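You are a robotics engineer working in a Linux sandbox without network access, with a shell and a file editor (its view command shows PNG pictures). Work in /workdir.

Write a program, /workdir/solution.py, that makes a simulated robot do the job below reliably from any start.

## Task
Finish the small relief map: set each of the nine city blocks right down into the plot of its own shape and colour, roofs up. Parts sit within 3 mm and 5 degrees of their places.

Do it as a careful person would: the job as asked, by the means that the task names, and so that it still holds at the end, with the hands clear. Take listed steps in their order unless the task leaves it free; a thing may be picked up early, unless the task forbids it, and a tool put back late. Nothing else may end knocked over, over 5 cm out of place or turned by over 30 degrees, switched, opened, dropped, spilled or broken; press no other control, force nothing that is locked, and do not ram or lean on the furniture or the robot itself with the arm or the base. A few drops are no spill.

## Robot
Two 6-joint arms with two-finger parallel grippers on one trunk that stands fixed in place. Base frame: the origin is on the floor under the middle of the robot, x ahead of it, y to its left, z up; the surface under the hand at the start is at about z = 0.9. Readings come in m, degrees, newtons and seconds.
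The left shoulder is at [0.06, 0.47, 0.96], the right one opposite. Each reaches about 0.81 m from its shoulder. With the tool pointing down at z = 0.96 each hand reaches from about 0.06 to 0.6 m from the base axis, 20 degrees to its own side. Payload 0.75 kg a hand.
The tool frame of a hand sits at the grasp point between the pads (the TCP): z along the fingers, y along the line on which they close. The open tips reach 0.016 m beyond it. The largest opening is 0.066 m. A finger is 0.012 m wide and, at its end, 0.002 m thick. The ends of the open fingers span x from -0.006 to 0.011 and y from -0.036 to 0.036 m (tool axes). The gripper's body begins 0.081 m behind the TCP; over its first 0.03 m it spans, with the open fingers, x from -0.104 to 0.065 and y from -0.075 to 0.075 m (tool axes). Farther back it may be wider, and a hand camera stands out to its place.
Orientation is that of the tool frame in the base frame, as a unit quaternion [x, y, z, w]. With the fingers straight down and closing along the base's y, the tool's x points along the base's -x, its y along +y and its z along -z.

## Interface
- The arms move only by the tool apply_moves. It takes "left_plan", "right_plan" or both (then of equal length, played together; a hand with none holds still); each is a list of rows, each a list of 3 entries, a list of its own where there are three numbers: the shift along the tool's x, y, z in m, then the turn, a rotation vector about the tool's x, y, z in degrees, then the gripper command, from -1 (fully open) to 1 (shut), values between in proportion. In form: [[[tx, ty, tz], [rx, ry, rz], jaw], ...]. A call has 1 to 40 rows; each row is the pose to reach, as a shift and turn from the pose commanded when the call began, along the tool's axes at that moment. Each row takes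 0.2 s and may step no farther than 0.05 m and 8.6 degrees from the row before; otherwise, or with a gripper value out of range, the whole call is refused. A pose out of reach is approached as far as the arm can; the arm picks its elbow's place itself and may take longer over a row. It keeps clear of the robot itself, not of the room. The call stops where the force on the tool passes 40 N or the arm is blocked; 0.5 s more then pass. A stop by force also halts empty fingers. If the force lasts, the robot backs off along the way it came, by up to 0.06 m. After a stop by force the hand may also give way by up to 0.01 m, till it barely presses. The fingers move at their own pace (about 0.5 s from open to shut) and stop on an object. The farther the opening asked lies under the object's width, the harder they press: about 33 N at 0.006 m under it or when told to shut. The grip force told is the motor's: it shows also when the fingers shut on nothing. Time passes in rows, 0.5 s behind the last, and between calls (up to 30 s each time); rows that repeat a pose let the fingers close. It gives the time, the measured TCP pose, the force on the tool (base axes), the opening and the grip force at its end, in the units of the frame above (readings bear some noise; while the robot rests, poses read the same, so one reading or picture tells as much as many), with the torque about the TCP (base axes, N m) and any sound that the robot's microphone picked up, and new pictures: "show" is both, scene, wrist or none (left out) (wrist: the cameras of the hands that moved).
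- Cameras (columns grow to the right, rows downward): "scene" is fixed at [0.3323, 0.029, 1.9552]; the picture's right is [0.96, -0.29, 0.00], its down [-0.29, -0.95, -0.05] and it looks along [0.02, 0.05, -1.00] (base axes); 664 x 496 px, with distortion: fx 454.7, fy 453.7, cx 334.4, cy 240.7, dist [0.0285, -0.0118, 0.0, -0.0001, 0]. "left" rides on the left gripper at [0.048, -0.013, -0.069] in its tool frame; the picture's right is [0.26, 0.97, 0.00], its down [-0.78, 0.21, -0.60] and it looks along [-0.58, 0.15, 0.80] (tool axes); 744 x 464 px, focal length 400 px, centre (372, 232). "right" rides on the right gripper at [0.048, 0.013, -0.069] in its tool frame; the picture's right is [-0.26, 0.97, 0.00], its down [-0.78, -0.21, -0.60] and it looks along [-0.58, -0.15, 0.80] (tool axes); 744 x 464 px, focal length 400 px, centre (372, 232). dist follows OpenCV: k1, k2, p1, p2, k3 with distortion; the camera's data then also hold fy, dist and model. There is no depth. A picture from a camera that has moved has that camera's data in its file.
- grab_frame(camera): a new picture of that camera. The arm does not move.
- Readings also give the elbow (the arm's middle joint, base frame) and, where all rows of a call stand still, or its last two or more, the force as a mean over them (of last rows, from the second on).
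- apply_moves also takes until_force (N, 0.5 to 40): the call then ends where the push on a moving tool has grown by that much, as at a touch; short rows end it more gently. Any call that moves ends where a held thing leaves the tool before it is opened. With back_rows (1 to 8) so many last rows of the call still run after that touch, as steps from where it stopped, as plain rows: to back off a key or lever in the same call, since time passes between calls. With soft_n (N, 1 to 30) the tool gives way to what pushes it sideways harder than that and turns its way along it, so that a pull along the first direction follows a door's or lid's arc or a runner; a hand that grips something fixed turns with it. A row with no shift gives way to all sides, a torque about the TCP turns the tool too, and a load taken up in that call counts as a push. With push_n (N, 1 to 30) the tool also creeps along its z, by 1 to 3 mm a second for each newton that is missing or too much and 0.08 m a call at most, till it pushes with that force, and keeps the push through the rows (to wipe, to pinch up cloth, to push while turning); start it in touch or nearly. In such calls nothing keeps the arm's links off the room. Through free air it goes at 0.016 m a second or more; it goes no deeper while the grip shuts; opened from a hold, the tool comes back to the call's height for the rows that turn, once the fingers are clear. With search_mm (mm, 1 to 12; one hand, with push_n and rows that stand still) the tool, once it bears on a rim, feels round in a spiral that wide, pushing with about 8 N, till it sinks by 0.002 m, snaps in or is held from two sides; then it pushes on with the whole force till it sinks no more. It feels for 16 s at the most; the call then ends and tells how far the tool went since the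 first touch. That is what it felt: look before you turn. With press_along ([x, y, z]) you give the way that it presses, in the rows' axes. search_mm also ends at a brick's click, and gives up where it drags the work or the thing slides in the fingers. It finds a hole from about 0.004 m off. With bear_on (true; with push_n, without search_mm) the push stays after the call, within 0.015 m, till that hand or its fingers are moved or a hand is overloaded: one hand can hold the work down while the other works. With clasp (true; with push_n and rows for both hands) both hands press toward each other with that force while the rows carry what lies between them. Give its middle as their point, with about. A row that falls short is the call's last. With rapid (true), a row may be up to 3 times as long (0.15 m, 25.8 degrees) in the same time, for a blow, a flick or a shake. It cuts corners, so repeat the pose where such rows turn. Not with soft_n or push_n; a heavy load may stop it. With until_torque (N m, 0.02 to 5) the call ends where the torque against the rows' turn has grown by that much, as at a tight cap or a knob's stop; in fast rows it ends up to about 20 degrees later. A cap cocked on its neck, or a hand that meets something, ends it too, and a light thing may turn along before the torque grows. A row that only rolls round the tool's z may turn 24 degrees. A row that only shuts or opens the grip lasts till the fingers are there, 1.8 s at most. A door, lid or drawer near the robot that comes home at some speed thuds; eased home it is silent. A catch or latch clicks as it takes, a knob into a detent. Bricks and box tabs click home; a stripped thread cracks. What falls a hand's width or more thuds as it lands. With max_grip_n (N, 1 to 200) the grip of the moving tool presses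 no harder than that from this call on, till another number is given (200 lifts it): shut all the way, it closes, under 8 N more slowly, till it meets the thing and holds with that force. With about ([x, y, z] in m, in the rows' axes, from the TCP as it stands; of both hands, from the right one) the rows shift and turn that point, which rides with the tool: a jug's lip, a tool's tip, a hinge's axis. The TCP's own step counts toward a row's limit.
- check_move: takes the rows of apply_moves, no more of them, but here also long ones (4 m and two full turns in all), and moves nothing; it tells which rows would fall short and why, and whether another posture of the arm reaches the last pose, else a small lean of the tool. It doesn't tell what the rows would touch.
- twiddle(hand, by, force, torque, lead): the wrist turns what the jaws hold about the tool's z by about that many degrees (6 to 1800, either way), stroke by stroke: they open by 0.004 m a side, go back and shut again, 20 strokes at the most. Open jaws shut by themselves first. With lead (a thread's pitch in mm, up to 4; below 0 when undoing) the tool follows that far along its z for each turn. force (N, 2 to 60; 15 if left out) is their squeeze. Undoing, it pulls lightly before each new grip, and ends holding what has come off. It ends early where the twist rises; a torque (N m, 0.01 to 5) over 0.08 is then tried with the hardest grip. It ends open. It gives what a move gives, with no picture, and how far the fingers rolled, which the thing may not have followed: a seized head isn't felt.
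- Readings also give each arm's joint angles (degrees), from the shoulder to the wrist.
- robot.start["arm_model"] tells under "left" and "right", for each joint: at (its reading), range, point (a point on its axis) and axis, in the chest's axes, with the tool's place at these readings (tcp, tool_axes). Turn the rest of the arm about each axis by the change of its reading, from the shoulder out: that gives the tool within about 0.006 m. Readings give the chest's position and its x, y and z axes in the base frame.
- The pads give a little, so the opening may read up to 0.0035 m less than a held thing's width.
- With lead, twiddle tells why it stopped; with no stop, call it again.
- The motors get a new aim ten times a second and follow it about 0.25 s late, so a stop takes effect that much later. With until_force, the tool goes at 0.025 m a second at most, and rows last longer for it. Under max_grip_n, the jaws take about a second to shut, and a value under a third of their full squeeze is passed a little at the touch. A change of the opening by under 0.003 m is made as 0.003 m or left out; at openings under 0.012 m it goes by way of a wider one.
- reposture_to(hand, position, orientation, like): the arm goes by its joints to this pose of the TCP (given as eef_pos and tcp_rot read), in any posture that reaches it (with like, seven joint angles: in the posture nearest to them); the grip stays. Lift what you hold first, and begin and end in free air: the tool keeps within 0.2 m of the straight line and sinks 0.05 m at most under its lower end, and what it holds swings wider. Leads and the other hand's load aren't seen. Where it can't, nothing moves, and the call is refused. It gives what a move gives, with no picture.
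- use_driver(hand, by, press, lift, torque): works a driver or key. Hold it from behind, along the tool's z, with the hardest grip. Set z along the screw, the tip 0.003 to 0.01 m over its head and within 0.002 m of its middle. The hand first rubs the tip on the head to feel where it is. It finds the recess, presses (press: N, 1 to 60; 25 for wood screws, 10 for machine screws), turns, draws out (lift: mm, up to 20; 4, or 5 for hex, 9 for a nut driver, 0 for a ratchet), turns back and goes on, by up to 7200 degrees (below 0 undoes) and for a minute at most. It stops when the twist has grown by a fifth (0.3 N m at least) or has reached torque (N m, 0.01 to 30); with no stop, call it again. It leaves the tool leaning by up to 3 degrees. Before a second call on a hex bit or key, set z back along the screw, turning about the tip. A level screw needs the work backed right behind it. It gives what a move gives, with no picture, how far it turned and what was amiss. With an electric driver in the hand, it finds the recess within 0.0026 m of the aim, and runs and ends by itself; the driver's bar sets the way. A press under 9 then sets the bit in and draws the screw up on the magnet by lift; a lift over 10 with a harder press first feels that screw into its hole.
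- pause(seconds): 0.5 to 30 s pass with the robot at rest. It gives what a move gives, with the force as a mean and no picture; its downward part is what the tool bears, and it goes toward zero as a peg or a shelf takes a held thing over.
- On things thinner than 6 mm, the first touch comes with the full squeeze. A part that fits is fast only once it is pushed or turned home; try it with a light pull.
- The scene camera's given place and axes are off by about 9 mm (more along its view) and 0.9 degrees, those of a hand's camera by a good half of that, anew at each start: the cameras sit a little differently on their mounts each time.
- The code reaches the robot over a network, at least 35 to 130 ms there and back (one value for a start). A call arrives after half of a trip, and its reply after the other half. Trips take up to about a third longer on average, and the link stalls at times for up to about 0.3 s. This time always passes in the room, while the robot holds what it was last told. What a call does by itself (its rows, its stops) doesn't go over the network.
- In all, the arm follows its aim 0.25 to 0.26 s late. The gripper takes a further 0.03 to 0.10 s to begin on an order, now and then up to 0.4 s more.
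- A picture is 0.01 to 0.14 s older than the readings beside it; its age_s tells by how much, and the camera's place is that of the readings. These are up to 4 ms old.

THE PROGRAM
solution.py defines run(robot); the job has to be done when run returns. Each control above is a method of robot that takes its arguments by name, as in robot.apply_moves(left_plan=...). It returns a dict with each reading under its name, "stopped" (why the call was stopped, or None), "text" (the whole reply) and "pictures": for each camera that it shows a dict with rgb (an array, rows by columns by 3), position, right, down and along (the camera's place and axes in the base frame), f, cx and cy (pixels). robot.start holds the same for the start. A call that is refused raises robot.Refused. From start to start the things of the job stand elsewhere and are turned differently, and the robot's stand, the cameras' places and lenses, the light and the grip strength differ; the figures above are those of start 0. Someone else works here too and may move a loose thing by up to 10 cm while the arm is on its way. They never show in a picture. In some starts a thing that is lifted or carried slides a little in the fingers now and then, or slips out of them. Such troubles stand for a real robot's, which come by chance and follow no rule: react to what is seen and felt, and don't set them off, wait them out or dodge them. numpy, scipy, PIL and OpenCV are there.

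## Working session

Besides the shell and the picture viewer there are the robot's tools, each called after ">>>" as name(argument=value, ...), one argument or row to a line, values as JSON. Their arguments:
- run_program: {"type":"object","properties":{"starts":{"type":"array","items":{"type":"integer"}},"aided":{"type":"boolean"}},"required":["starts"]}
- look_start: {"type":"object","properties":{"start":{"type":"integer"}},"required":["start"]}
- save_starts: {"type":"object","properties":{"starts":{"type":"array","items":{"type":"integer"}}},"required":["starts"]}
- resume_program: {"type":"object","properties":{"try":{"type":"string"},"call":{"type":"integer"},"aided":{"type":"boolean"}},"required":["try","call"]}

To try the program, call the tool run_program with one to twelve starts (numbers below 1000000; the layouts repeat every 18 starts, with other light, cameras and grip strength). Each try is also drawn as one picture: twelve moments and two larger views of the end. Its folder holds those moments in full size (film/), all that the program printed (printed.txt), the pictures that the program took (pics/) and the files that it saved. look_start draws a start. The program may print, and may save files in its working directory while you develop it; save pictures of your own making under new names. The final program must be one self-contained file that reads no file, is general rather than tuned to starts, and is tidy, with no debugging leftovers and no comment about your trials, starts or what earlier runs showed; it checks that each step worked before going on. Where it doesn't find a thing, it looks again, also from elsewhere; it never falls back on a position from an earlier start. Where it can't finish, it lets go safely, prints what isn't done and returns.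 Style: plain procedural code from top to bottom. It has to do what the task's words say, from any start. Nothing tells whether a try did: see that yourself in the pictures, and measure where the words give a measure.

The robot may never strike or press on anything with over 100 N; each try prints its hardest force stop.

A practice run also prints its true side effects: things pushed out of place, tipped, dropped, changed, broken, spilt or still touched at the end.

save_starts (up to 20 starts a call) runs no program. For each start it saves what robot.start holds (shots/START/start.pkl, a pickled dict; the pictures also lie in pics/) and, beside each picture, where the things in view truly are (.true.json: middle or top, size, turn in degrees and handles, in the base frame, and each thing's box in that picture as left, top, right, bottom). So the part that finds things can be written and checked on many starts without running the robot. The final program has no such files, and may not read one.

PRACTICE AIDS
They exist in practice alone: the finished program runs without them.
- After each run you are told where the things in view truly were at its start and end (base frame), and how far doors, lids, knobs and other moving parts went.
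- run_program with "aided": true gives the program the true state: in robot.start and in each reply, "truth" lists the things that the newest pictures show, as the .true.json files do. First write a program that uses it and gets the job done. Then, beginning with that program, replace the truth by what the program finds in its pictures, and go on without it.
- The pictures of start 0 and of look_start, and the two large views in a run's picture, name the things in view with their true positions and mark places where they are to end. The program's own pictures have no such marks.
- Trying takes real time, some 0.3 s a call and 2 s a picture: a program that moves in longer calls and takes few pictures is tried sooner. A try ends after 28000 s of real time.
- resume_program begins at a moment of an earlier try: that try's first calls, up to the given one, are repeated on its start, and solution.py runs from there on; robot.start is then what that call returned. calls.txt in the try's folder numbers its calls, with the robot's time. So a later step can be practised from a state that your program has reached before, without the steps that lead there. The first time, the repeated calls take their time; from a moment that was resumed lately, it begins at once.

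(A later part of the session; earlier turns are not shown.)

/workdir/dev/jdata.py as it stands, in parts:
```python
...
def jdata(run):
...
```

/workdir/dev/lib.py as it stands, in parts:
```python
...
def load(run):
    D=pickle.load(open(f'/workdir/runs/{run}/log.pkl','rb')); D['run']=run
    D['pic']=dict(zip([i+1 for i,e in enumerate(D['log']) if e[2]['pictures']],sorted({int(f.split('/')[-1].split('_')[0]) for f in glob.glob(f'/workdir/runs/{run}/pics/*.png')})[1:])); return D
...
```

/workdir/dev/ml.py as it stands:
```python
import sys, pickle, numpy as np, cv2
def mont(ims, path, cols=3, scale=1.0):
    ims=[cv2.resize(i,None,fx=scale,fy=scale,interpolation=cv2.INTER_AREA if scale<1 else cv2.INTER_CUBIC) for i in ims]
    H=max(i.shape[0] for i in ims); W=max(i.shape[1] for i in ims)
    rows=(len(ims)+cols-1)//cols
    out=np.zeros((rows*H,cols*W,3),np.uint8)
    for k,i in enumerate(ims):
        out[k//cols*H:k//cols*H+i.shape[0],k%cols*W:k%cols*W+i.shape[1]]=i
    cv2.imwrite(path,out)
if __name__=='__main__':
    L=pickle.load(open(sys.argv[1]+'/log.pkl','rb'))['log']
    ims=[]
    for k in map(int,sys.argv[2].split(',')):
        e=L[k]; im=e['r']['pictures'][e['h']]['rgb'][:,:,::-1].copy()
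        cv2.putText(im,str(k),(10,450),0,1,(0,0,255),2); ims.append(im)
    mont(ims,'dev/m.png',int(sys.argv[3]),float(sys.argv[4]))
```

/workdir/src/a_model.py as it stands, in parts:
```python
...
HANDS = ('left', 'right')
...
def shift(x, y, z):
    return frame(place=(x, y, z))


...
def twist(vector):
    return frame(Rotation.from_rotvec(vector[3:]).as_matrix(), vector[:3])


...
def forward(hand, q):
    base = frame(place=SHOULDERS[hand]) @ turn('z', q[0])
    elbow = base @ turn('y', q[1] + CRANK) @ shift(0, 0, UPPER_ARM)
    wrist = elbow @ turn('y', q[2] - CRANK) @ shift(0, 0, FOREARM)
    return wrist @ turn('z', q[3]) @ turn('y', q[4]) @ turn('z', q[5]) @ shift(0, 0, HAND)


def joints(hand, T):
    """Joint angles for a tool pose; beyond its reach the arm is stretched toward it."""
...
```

```bash
cd /workdir && cat > dev/t3.py <<'EOF'
exec(open('/workdir/dev/lib.py').read())
A=pickle.load(open('/workdir/dev/jdata.pkl','rb'))
rows=[]
for run in A:
  for h in HANDS:
    J=A[run][h]
    for a,b in zip(J,J[1:]):
        if a['reset'] or b['reset'] or len(b['path'])!=2: continue
        if min(a['z'],b['z'])<0.943 and not (min(a['w'],b['w'])>0.055): continue
        dc=b['path'][-1]-a['path'][-1]; dq=b['q']-a['q']
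        if np.abs(dc).max()<2: rows.append(np.r_[b['q'],dq-dc])
R=np.array(rows)
for lo,hi in ((20,38),(38,48),(48,60),(60,75),(75,90),(90,130)):
    m=(R[:,2]>=lo)&(R[:,2]<hi); q=R[m,:6].mean(0); q[0]=30; T=forward('right',q)
    Jp=np.array([(joints('right',shift(*(1e-5*e))@T)-q)/1e-5 for e in np.eye(3)]).T/1000
    Jr=np.array([(joints('right',T@twist(np.r_[0,0,0,1e-5*e]))-q)/1e-5 for e in np.eye(3)]).T*math.pi/180
    print(lo,hi,m.sum(),'res/sqrt2',R[m,6:].std(0)/2**.5,'per mm',np.linalg.norm(Jp,axis=1),'per deg',np.linalg.norm(Jr,axis=1))
# dead zones per run from large moves: lead after moving up vs down, using a regression on pose
for run in A:
    out=[]
    for h in HANDS:
        J=A[run][h]; X=[];Y=[]
        for a,b in zip(J,J[1:]):
            if a['reset'] or b['reset'] or len(b['path'])<3 or min(a['z'],b['z'])<0.9: continue
            p=np.r_[[b['c0']],b['path']]; last=p[-1]-p[max(len(p)-4,0)]; 
            pa=np.r_[[a['c0']],a['path']]
            X.append(np.sign(last)*(np.abs(last)>1.5)); Y.append(np.r_[b['path'][-1]-b['q'],b['q']])
        X=np.array(X);Y=np.array(Y)
        if h=='right':
            q=np.radians(Y[:,6:]); F=np.c_[np.ones(len(q)),np.sin(q[:,1]+.2),np.sin(q[:,1]+q[:,2]),np.sin(q[:,1]+q[:,2]+q[:,4]),np.sin(q[:,3])]
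            out=[np.linalg.lstsq(np.c_[X[m,j],F[m]],Y[m,j],rcond=None)[0][0] for j in range(6) for m in [X[:,j]!=0]]
    print(run,np.array(out))
EOF
python dev/t3.py
```

```text
20 38 73 res/sqrt2 [0.16 0.34 0.32 0.17 0.25 0.22] per mm [0.1  0.44 0.86 0.03 0.44 0.13] per deg [0.34 1.49 3.01 1.12 2.49 1.2 ]
38 48 369 res/sqrt2 [0.12 0.33 0.27 0.15 0.25 0.24] per mm [0.1  0.35 0.68 0.02 0.36 0.11] per deg [0.36 1.2  2.35 1.08 2.14 1.13]
48 60 732 res/sqrt2 [0.1  0.36 0.21 0.15 0.21 0.23] per mm [0.11 0.28 0.52 0.02 0.28 0.11] per deg [0.37 0.93 1.81 1.12 1.88 1.21]
60 75 656 res/sqrt2 [0.09 0.35 0.18 0.14 0.2  0.23] per mm [0.11 0.23 0.41 0.02 0.23 0.12] per deg [0.39 0.76 1.41 1.1  1.64 1.23]
75 90 489 res/sqrt2 [0.1  0.35 0.2  0.15 0.17 0.24] per mm [0.12 0.2  0.33 0.01 0.2  0.13] per deg [0.43 0.66 1.08 1.08 1.42 1.26]
90 130 199 res/sqrt2 [0.09 0.27 0.22 0.16 0.15 0.26] per mm [0.15 0.19 0.27 0.01 0.19 0.15] per deg [0.52 0.59 0.86 1.13 1.26 1.4 ]
009_start1 [0.15 0.71 0.51 0.2  0.07 0.27]
009_start2 [0.29 0.72 0.44 0.19 0.08 0.21]
009_start4 [0.2  0.59 0.46 0.86 0.13 0.33]
009_start7 [0.03 0.62 0.52 0.38 0.09 0.39]
010_start0 [0.14 0.76 0.42 0.27 0.1  0.3 ]
010_start10 [0.11 0.77 0.4  0.21 0.11 0.39]
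010_start11 [0.31 0.7  0.36 0.07 0.04 0.33]
010_start12 [0.06 0.71 0.4  0.08 0.04 0.38]
010_start13 [0.05 0.65 0.38 0.32 0.02 0.37]
010_start14 [0.39 0.75 0.46 0.19 0.06 0.28]
010_start15 [0.19 0.66 0.54 0.12 0.1  0.35]
010_start3 [0.49 0.71 0.47 0.2  0.07 0.33]
010_start5 [0.2  0.67 0.38 0.16 0.04 0.34]
010_start6 [0.33 0.63 0.56 0.15 0.15 0.15]
010_start8 [0.02 0.61 0.54 0.26 0.09 0.37]
010_start9 [0.16 0.78 0.37 0.26 0.11 0.33]
```

```bash
cd /workdir && ls src dev && wc -l src/*.py && cat src/a_model.py src/b_vision.py
```

```text
dev:
blk0.py
blk1.pkl
blk1.py
blkobs.pkl
board0.pkl
board0.py
board1.pkl
board1.py
build.py
cal.pkl
cal2.pkl
cal2.py
finger0.py
held.pkl
held_data.py
jdata.pkl
jdata.py
kin.py
lib.py
m.png
ml.py
mont.py
mont0.png
mont1.png
mont2.png
plot.py
rect.py
sol_v1.py
sol_v2.py
summ.py
t.py
t2.py
t3.py
t_clut.py
t_fing.py
t_lash.py
t_plan.py
t_scene.py
t_tau.py
tip.py
trace.py
vis.py

src:
a_model.py
b_vision.py
c_motion.py
d_plan.py
e_calib.py
f_see.py
g_work.py
z_dev.py
z_exp1.py
z_exp2.py
  220 src/a_model.py
  176 src/b_vision.py
  118 src/c_motion.py
  256 src/d_plan.py
   77 src/e_calib.py
  190 src/f_see.py
  287 src/g_work.py
   38 src/z_dev.py
  103 src/z_exp1.py
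   32 src/z_exp2.py
 1497 total
"""Finish the relief map: set the nine city blocks into their plots.

The scene camera finds the board and the blocks. Each arm is calibrated on the
board, and every grasp and every insertion is aimed with the hand's camera.
Poses are 4 x 4 matrices in metres; angles are in degrees.
"""
import itertools
import math

import cv2
import numpy as np
from scipy.spatial.transform import Rotation

HANDS = ('left', 'right')
TABLE = 0.9

# The board and its blocks, in mm about the board's middle.
FRAME = [-105.9, -85.9, 105.9, -85.9, 105.9, 85.9, -105.9, 85.9]
STREET, FLOOR, PLAY = 0.0188, 0.0121, 0.00045
PLOTS = [
    # colour, body height, corners, then height and corners of each roof
    ('grey', 18.3, [-96.1, 43.6, -53.8, 36.5, -24.3, 76.1, -96.1, 76.1],
     [[22.6, -91.7, 47.3, -76.5, 44.7, -67.0, 71.6, -91.8, 71.6],
      [23.6, -73.6, 44.2, -55.7, 41.3, -48.3, 51.2, -69.9, 53.2],
      [21.1, -68.8, 55.9, -46.0, 54.4, -33.2, 71.6, -62.3, 71.5]]),
    ('pink', 20.1, [-44.3, 35.6, 39.1, 28.8, 15.4, 76.1, -14.0, 76.1],
     [[24.9, -36.1, 39.3, -2.3, 36.5, 0.5, 71.6, -11.3, 72.0],
      [24.8, 3.2, 36.1, 31.4, 33.8, 25.6, 48.3, 2.9, 49.9],
      [23.0, 2.9, 53.5, 22.4, 52.4, 12.8, 71.7, 2.6, 71.7]]),
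    ('orange', 18.3, [48.7, 28.0, 96.1, 24.5, 96.1, 76.1, 24.7, 76.1],
     [[22.4, 51.5, 32.1, 74.1, 30.2, 65.3, 71.8, 31.6, 71.8],
      [23.0, 77.3, 30.1, 91.8, 29.0, 91.9, 50.2, 73.7, 50.9],
      [21.6, 73.0, 55.0, 91.8, 54.5, 91.8, 71.7, 70.1, 71.8]]),
    ('pink', 20.1, [-96.1, -33.5, -35.7, -26.6, -55.2, 28.4, -96.1, 35.2],
     [[24.3, -91.9, -28.6, -61.8, -25.2, -71.8, 26.7, -91.8, 30.1],
      [24.4, -57.8, -24.7, -41.7, -22.8, -48.2, -4.6, -62.2, -5.1],
      [23.0, -63.3, 0.2, -49.9, 0.3, -58.5, 24.5, -69.1, 26.2]]),
    ('orange', 18.3, [-27.3, -25.6, 13.6, -21.2, 39.0, 20.5, -46.1, 27.4],
     [[21.3, -24.3, -20.9, -13.4, -19.7, -17.7, 20.7, -39.7, 22.5],
      [21.4, -10.5, -19.4, 11.0, -17.0, 23.2, 2.9, -11.3, 4.1],
      [23.4, -11.5, 8.1, 25.3, 6.4, 31.7, 16.8, -11.9, 20.3]]),
    ('grey', 20.1, [23.9, -20.1, 96.1, -12.4, 96.1, 16.2, 48.3, 19.7],
     [[24.5, 32.3, -14.7, 61.1, -11.6, 70.6, 13.6, 50.5, 15.1],
      [22.0, 66.0, -11.0, 91.5, -8.3, 91.6, 0.6, 69.5, -0.3],
      [24.4, 70.2, 2.1, 91.6, 2.7, 91.6, 12.1, 73.8, 13.4]]),
    ('orange', 18.3, [-96.1, -76.1, -58.6, -76.1, -37.4, -35.1, -96.1, -41.8],
     [[22.9, -91.7, -71.7, -81.5, -71.8, -76.1, -43.9, -91.8, -45.7],
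      [22.2, -79.0, -71.8, -61.2, -71.6, -55.2, -60.0, -76.6, -61.2],
      [20.5, -75.8, -58.4, -53.5, -56.8, -45.1, -40.3, -72.3, -43.5]]),
    ('grey', 20.1, [-49.3, -76.1, 33.8, -76.1, 13.5, -29.5, -27.4, -33.9],
     [[22.4, -41.9, -71.8, -11.8, -71.7, -9.3, -36.6, -24.4, -38.3],
      [24.4, -6.1, -71.7, 26.9, -71.5, 19.7, -55.0, -6.2, -55.9],
      [22.2, -6.2, -52.2, 17.9, -51.2, 10.4, -34.3, -6.4, -36.3]]),
    ('pink', 18.3, [42.8, -76.1, 96.1, -76.1, 96.1, -20.7, 22.1, -28.6],
     [[21.6, 45.7, -71.7, 65.3, -71.6, 55.5, -29.4, 28.5, -32.3],
      [22.1, 69.0, -71.7, 91.7, -71.7, 91.7, -50.7, 65.2, -52.2],
      [22.6, 64.3, -48.0, 91.7, -46.0, 91.7, -25.5, 60.6, -28.8]]),
]
# Hues as log(red / green), log(blue / green), and how far they may stray.
HUES = {'grey': (0.0, 0.0, 0.16), 'pink': (0.5, 0.3, 0.3), 'orange': (0.45, -0.58, 0.28)}

# The arms: joints are azimuth, shoulder, elbow, roll, pitch and turn.
SHOULDERS = {'left': np.array([0.06, 0.47, 0.96]), 'right': np.array([0.06, -0.47, 0.96])}
UPPER_ARM, FOREARM, HAND, CRANK = 0.3059, 0.3, 0.1997, 11.31
JOINT_LOW = np.array([-150, -100, 24, -130, 12, -170])
JOINT_HIGH = np.array([150, 67, 170, 130, 123, 170])
FINGERTIP = np.array([0.00355, 0.0, 0.0154])
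OPEN = 0.066

# How an edge shows: as any change of colour, or with the lighter or the darker side to its left.
ANY, LIGHT, DARK = range(3)


# ---------------------------------------------------------------- geometry

def frame(rotation=np.eye(3), place=(0, 0, 0)):
    T = np.eye(4)
    T[:3, :3] = rotation
    T[:3, 3] = place
    return T


def shift(x, y, z):
    return frame(place=(x, y, z))


def turn(axis, angle):
    i, j = {'x': (1, 2), 'y': (2, 0), 'z': (0, 1)}[axis]
    T = np.eye(4)
    T[i, i] = T[j, j] = math.cos(math.radians(angle))
    T[j, i] = math.sin(math.radians(angle))
    T[i, j] = -T[j, i]
    return T


def inverse(T):
    return frame(T[:3, :3].T, -T[:3, :3].T @ T[:3, 3])


def apply(T, points):
    return points @ T[:3, :3].T + T[:3, 3]


def twist(vector):
    return frame(Rotation.from_rotvec(vector[3:]).as_matrix(), vector[:3])


def untwist(T):
    return np.r_[T[:3, 3], Rotation.from_matrix(T[:3, :3]).as_rotvec()]


def heading(T):
    return math.degrees(math.atan2(T[1, 0], T[0, 0]))


def lean(T):
    return math.degrees(math.acos(min(T[2, 2], 1.0)))


def lying(x, y, yaw):
    return shift(x, y, TABLE) @ turn('z', yaw)


def unit(vector):
    return vector / (np.linalg.norm(vector, axis=-1, keepdims=True) + 1e-12)


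def ring(quad, z):
    corners = np.c_[quad, np.full(len(quad), z)]
    return np.stack([corners, np.roll(corners, -1, 0)], 1)


def prism(quad, bottom, top):
    """The six planes (n, d) of a prism; inside it, n . p < d."""
    sides = unit(np.roll(quad, -1, 0) - quad)
    normals = np.c_[sides[:, 1], -sides[:, 0]]
    return np.vstack([np.c_[normals, np.zeros(4), (normals * quad).sum(1)], [0, 0, 1, top], [0, 0, -1, -bottom]])


def moved(T, solids, grow=0.0):
    normals = solids[..., :3] @ T[:3, :3].T
    return np.concatenate([normals, (solids[..., 3] + normals @ T[:3, 3] + grow)[..., None]], -1)


def inset(quad, margin):
    planes = prism(quad, 0, 1)[:4]
    return np.array([np.linalg.solve(planes[[i - 1, i], :2], planes[[i - 1, i], 3] - margin) for i in range(4)])


def corners_of(numbers):
    return np.reshape(numbers, (4, 2)) / 1000


# ---------------------------------------------------------------- models

def block_model(colour, height, plot, roofs):
    """A block about the middle of its underside; 'seat' is its place on the board."""
    moments = cv2.moments(np.float32(plot).reshape(4, 2))
    middle = np.array([moments['m10'], moments['m01']]) / moments['m00'] / 1000
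    quad, top = inset(corners_of(plot), PLAY) - middle, height / 1000
    roofs = [(corners_of(roof[1:]) - middle, roof[0] / 1000) for roof in roofs]
    uprights = np.stack([ring(quad, 0)[:, 0], ring(quad, top)[:, 0]], 1)
    edges = np.concatenate([ring(quad, top), ring(quad, 0), uprights] + [ring(*roof) for roof in roofs])
    return dict(colour=colour, quad=quad, top=top, seat=shift(*middle, FLOOR), edges=edges, contrast=np.full(len(edges), ANY),
                solids=np.array([prism(quad, 0, top)] + [prism(roof, top, z) for roof, z in roofs]),
                patch=np.c_[np.concatenate([quad * 0.75, (quad + np.roll(quad, 1, 0)) * 0.37, quad * 0.3]), np.full(12, top)])


def board_model(seated):
    """The board about the middle of its underside, with the blocks that sit in it at the given poses."""
    quad = corners_of(FRAME)
    rims = np.concatenate([ring(quad, STREET)] + [ring(corners_of(plot[2])[::-1], STREET)
                                                  for index, plot in enumerate(PLOTS) if index not in seated])
    edges = np.concatenate([rims] + [apply(pose, BLOCKS[index]['edges']) for index, pose in seated.items()])
    solids = np.concatenate([prism(quad, 0, STREET)[None]] + [moved(pose, BLOCKS[index]['solids']) for index, pose in seated.items()])
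    return dict(colour=None, quad=quad, top=FLOOR + 0.021 if seated else STREET, edges=edges, solids=solids,
                contrast=np.where(np.arange(len(edges)) < len(rims), LIGHT, ANY))


def finger_model(width):
    """The ends of the two fingers in the tool frame."""
    edges, solids = [], []
    for side in (1, -1):
        y = width * 500
        outline = np.array([[[-13.8, y + 3.4, -19.6], [-1.35, y, 15.4]], [[-1.35, y, 15.4], [8.45, y, 15.4]],
                            [[8.45, y + 2.05, 15.4], [15.6, y + 17.05, -19.6]]]) * [1, side, 1]
        edges.append(outline[:, ::side])
        inner = [0, -side, -0.099, -y - 1.52]
        solids.append([[0, 0, 1, 15.4], [0, 0, -1, 55], [1, 0, 0.204, 11.59], [-1, 0, 0.356, 6.83], inner,
                       [0, side, 0.429, y + 8.66]])
        solids.append([[0.5, 0, 1, -14], [0, 0, -1, 55], [1, 0, 0, 24], [-1, 0, 0, 2], inner, [0, side, 0, y + 27]])
    solids = np.array(solids) * [1, 1, 1, 0.001]
    return dict(contrast=np.full(6, DARK), edges=np.concatenate(edges) / 1000,
                solids=solids / np.linalg.norm(solids[..., :3], axis=2, keepdims=True))


BLOCKS = [block_model(*plot) for plot in PLOTS]
BOARD = board_model({})
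NOTHING = np.zeros((0, 6, 4))


def forward(hand, q):
    base = frame(place=SHOULDERS[hand]) @ turn('z', q[0])
    elbow = base @ turn('y', q[1] + CRANK) @ shift(0, 0, UPPER_ARM)
    wrist = elbow @ turn('y', q[2] - CRANK) @ shift(0, 0, FOREARM)
    return wrist @ turn('z', q[3]) @ turn('y', q[4]) @ turn('z', q[5]) @ shift(0, 0, HAND)


def joints(hand, T):
    """Joint angles for a tool pose; beyond its reach the arm is stretched toward it."""
    wrist = T[:3, 3] - HAND * T[:3, 2] - SHOULDERS[hand]
    span = min(math.sqrt(wrist @ wrist), UPPER_ARM + FOREARM - 1e-6)
    azimuth = math.degrees(math.atan2(wrist[1], wrist[0]))
    bend = math.acos((span ** 2 - UPPER_ARM ** 2 - FOREARM ** 2) / (2 * UPPER_ARM * FOREARM))
    rise = math.acos((span ** 2 + UPPER_ARM ** 2 - FOREARM ** 2) / (2 * UPPER_ARM * span))
    shoulder = math.degrees(math.atan2(math.hypot(wrist[0], wrist[1]), wrist[2]) - rise) - CRANK
    elbow = math.degrees(bend) + CRANK
    M = (turn('z', azimuth) @ turn('y', shoulder + elbow))[:3, :3].T @ T[:3, :3]
    wrist_angles = math.atan2(M[1, 2], M[0, 2]), math.acos(min(M[2, 2], 1.0)), math.atan2(M[2, 1], -M[2, 0])
    return np.array([azimuth, shoulder, elbow, *map(math.degrees, wrist_angles)])


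# ---------------------------------------------------------------- vision

def make_view(picture):
    axes = np.array([picture['right'], picture['down'], picture['along']], float).T
    image = cv2.GaussianBlur(np.asarray(picture['rgb'], np.float32), (0, 0), 0.7)
    return dict(image=image, pose=frame(Rotation.from_matrix(axes).as_matrix(), picture['position']),
                focal=np.array([picture['f'], picture.get('fy', picture['f'])]), fingers=NOTHING,
                centre=np.array([picture['cx'], picture['cy']]) - 0.5, dist=np.array(picture.get('dist', np.zeros(5))))


def project(view, points):
    """Pixels of points given in the camera's frame."""
    rays = points[..., :2] / np.maximum(points[..., 2:], 1e-3)
    k = view['dist']
    if k.any():
        r2 = np.minimum((rays ** 2).sum(-1, keepdims=True), 2.0)
        rays = rays * (1 + r2 * (k[0] + r2 * (k[1] + r2 * k[4])))
    return rays * view['focal'] + view['centre']


def sample(image, pixels):
    flat = pixels.reshape(-1, 2).astype(np.float32)
    padded = np.pad(flat, ((0, 1024 - len(flat) % 1024), (0, 0))).reshape(-1, 1024, 2)
    values = cv2.remap(image, padded, None, cv2.INTER_LINEAR, borderMode=cv2.BORDER_REPLICATE)
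    return values.reshape((-1,) + image.shape[2:])[:len(flat)].reshape(pixels.shape[:-1] + image.shape[2:])


def in_picture(view, pixels):
    return ((pixels > 3) & (pixels < np.array(view['image'].shape[1::-1]) - 4)).all(-1)


def hue_of(rgb):
    logs = np.log(rgb + 4)
    return logs[..., ::2] - logs[..., 1:2]


def likeness(rgb, hue):
    """From 1 where the colour has that hue to -1 where it has not."""
    away = np.linalg.norm(hue_of(rgb) - hue[:2], axis=-1) / hue[2]
    return np.where(rgb.max(-1) > 70, np.clip(3 - 3.2 * away, -1, 1), -1).astype(np.float32)


def hidden(points, solids):
    """Which camera-frame points lie in or behind one of the convex solids."""
    slope = np.einsum('pi,sfi->psf', points, solids[..., :3])
    t = solids[..., 3] / np.where(np.abs(slope) < 1e-12, 1e-12, slope)
    return (np.where(slope < 0, t, 0).max(2) < np.minimum(np.where(slope >= 0, t, 1).min(2), 1)).any(1)


def edge_points(view, model, T, others, step):
    """Points in sight on the model's edges, with their directions and contrasts, for the camera-frame pose T."""
    starts, sides = model['edges'][:, 0], model['edges'][:, 1] - model['edges'][:, 0]
    counts = np.maximum((np.linalg.norm(sides, axis=1) / step).astype(int), 1)
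    edge = np.repeat(np.arange(len(starts)), counts)
    part = (np.arange(len(edge)) - np.repeat(np.cumsum(counts) - counts, counts) + 1) / (counts[edge] + 1)
    points = starts[edge] + part[:, None] * sides[edge]
    seen = apply(T, points)
    solids = np.concatenate([moved(T, model['solids'], -0.0002), others])
    keep = in_picture(view, project(view, seen)) & ~hidden(seen, solids)
    return points[keep], unit(sides[edge[keep]]), model['contrast'][edge[keep]]


def cross_directions(view, T, points, directions):
    pixels = project(view, apply(T, points))
    along = unit(project(view, apply(T, points + 0.0005 * directions)) - pixels)
    return pixels, np.c_[-along[:, 1], along[:, 0]]


def find_edges(view, contrast, pixels, normals, reach):
    """The likeliest edge across each pixel: how far off it lies and how sharp it is."""
    steps = np.arange(-reach - 2, reach + 3)
    sideways = np.array([-1.5, 0, 1.5])[:, None] * (normals @ [[0, -1], [1, 0]])[:, None, None]
    profile = sample(view['image'], pixels[:, None, None] + steps[:, None, None] * normals[:, None, None] + sideways).mean(2)
    colour, light, dark = ((values[:, :-2] - values[:, 2:]) / 2 for values in (profile, profile.min(2), 60 * np.log(profile.max(2) + 10)))
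    slope = np.choose(contrast[:, None], [np.linalg.norm(colour, axis=2) / 1.5, light, dark])
    middle, steps = slope[:, 1:-1], steps[2:-2]
    peak = (middle >= slope[:, :-2]) & (middle >= slope[:, 2:])
    merit = peak * np.sqrt(np.maximum(middle, 0)) * np.exp(-0.5 * (steps / reach) ** 2)
    best, row = merit.argmax(1), np.arange(len(slope))
    a, b, c = slope[row, best], slope[row, best + 1], slope[row, best + 2]
    offsets = steps[best] + np.clip(0.5 * (a - c) / np.minimum(a - 2 * b + c, -1e-6), -0.5, 0.5)
    return offsets, np.where(merit[row, best] > 0, b, 0)


def doubt(mm, degrees):
    """Information matrix of a pose that is known so well."""
    return np.diag(1 / np.r_[np.ones(3) * mm / 1000, np.radians(np.ones(3) * degrees)] ** 2)


def fit(view, model, pose, prior, slack=0.003, others=NOTHING):
    """Draw a pose onto the picture's edges. Returns it with the share of edges that agree."""
    to_camera = inverse(view['pose'])
    start = T = to_camera @ pose
    others = np.concatenate([view['fingers'], moved(to_camera, others, 0.0005)])
    pixel = max(np.linalg.norm(T[:3, 3]), 0.06) / view['focal'][0]
    first = max(slack / pixel, 2.0)
    for reach in np.geomspace(first, 2, 3 + int(2 * math.log2(first / 2))).round().astype(int):
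        points, directions, contrast = edge_points(view, model, T, others, min(5 * pixel, 0.004))
        if len(points) < 15:
            return pose, 0.0
        pixels, normals = cross_directions(view, T, points, directions)
        offsets, sharpness = find_edges(view, contrast, pixels, normals, reach)
        targets, scale = pixels + offsets[:, None] * normals, max(reach / 3, 0.7)
        for _ in range(4):
            seen = apply(T, points)
            errors = ((targets - project(view, seen)) * normals).sum(1)
            weights = 0.1 * np.clip(sharpness / 6, 0, 1) ** 2 / (1 + (errors / scale) ** 2) ** 2 / scale ** 2
            gain = normals * view['focal'] / seen[:, 2:]
            gain = np.c_[gain, -(gain * seen[:, :2]).sum(1) / seen[:, 2]] @ T[:3, :3]
            jacobian = np.c_[gain, np.cross(points, gain)]
            pull = jacobian.T @ (weights * errors) + prior @ untwist(inverse(T) @ start)
            T = T @ twist(np.linalg.solve(jacobian.T @ (jacobian * weights[:, None]) + prior, pull))
    return view['pose'] @ T, float(np.mean(np.clip(sharpness / 3, 0, 1) / (1 + (errors / 1.0) ** 4)))


def plane_grid(half_x, half_y, cell, z):
    x, y = np.meshgrid(np.arange(-half_x, half_x + 1) * cell, np.arange(-half_y, half_y + 1) * cell)
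    return np.dstack([x, y, np.full(x.shape, z)])


def search(view, model, pose, span, yaws, cell, count=1):
    """The best matches among the poses that are shifted and turned in the plane of the given one."""
    T = inverse(view['pose']) @ pose
    radius = int(np.linalg.norm(model['quad'], axis=1).max() / cell) + 8
    spans = (np.ones(2) * span / cell).astype(int)
    seen = apply(T, plane_grid(*(spans + radius), cell, model['top']))
    pixels = project(view, seen)
    blur = 0.4 * cell * view['focal'][0] / np.linalg.norm(T[:3, 3])
    flat = sample(cv2.GaussianBlur(view['image'], (0, 0), blur), pixels)
    usable = cv2.erode(np.uint8(in_picture(view, pixels) & (flat.max(2) > 60)), np.ones((3, 3)))
    slope = (cv2.Sobel(flat, cv2.CV_32F, 1, 0) + 1j * cv2.Sobel(flat, cv2.CV_32F, 0, 1)) / 8
    signed = (model['contrast'] == LIGHT).all()
    field = np.take_along_axis(slope, flat.argmin(2)[..., None], 2)[..., 0] if signed else (slope ** 2).mean(2)
    field /= np.abs(field) + (5 if signed else 40)
    hue = likeness(flat, HUES[model['colour']]) if model['colour'] else np.zeros(flat.shape[:2])
    layers = cv2.GaussianBlur(np.float32(np.dstack([field.real, field.imag, hue]) * usable[..., None]), (0, 0), 0.7)
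    eye = inverse(T)[:3, 3]
    best, best_yaw = np.full(2 * spans[::-1] + 1, -9.0), np.zeros(2 * spans[::-1] + 1)
    for yaw in yaws:
        points, directions, _ = edge_points(view, model, T @ turn('z', yaw), NOTHING, 1.5 * cell)
        level = directions[:, 2] == 0
        points, directions = apply(turn('z', yaw), points[level]), apply(turn('z', yaw), directions[level])
        points = eye + (points - eye) * ((model['top'] - eye[2]) / (points[:, 2:] - eye[2]))
        across = (1j * directions[:, 0] - directions[:, 1]) ** (1 if signed else 2)
        marks = np.c_[across.real, across.imag, np.zeros(len(points))] / max(len(points), 1)
        if model['colour']:
            points = np.r_[points, apply(turn('z', yaw), model['patch'])]
            marks = np.r_[marks, np.tile([0, 0, 0.4 / len(model['patch'])], (len(model['patch']), 1))]
        column, row = np.clip((points[:, :2] / cell).round().astype(int) + radius, 0, 2 * radius).T
        template = np.zeros((2 * radius + 1, 2 * radius + 1, 3), np.float32)
        np.add.at(template, (row, column), marks)
        scores = cv2.matchTemplate(layers, template, cv2.TM_CCORR)
        best, best_yaw = np.maximum(best, scores), np.where(scores > best, yaw, best_yaw)
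    rows, columns = np.nonzero(best >= cv2.dilate(best, np.ones((7, 7))))
    order = np.argsort(-best[rows, columns])[:count]
    return [(best[r, c], pose @ shift((c - spans[0]) * cell, (r - spans[1]) * cell, 0) @ turn('z', best_yaw[r, c]))
            for r, c in zip(rows[order], columns[order])]


def scan(view, model, pose, moves, gap):
    """The given world-frame moves of a pose, ordered by how well the model's edges then match."""
    to_camera = inverse(view['pose'])
    points, directions, _ = edge_points(view, model, to_camera @ pose, view['fingers'], 0.004)
    _, normals = cross_directions(view, to_camera @ pose, points, directions)
    poses = to_camera @ moves @ pose
    pixels = project(view, np.einsum('mij,pj->mpi', poses[:, :3, :3], points) + poses[:, None, :3, 3])
    if (model['contrast'] == DARK).all():
        image = cv2.GaussianBlur(np.clip(view['image'].max(2), 50, 110), (0, 0), 0.7 * gap)
        scores = sample(image, pixels - gap * normals) - sample(image, pixels + gap * normals)
    else:
        image = cv2.GaussianBlur(view['image'], (0, 0), 0.5 * gap)
        step = np.linalg.norm(sample(image, pixels - gap * normals) - sample(image, pixels + gap * normals), axis=-1)
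        scores = step / (step + 25) * in_picture(view, pixels)
    return moves[np.argsort(-scores.sum(1))] @ pose
```

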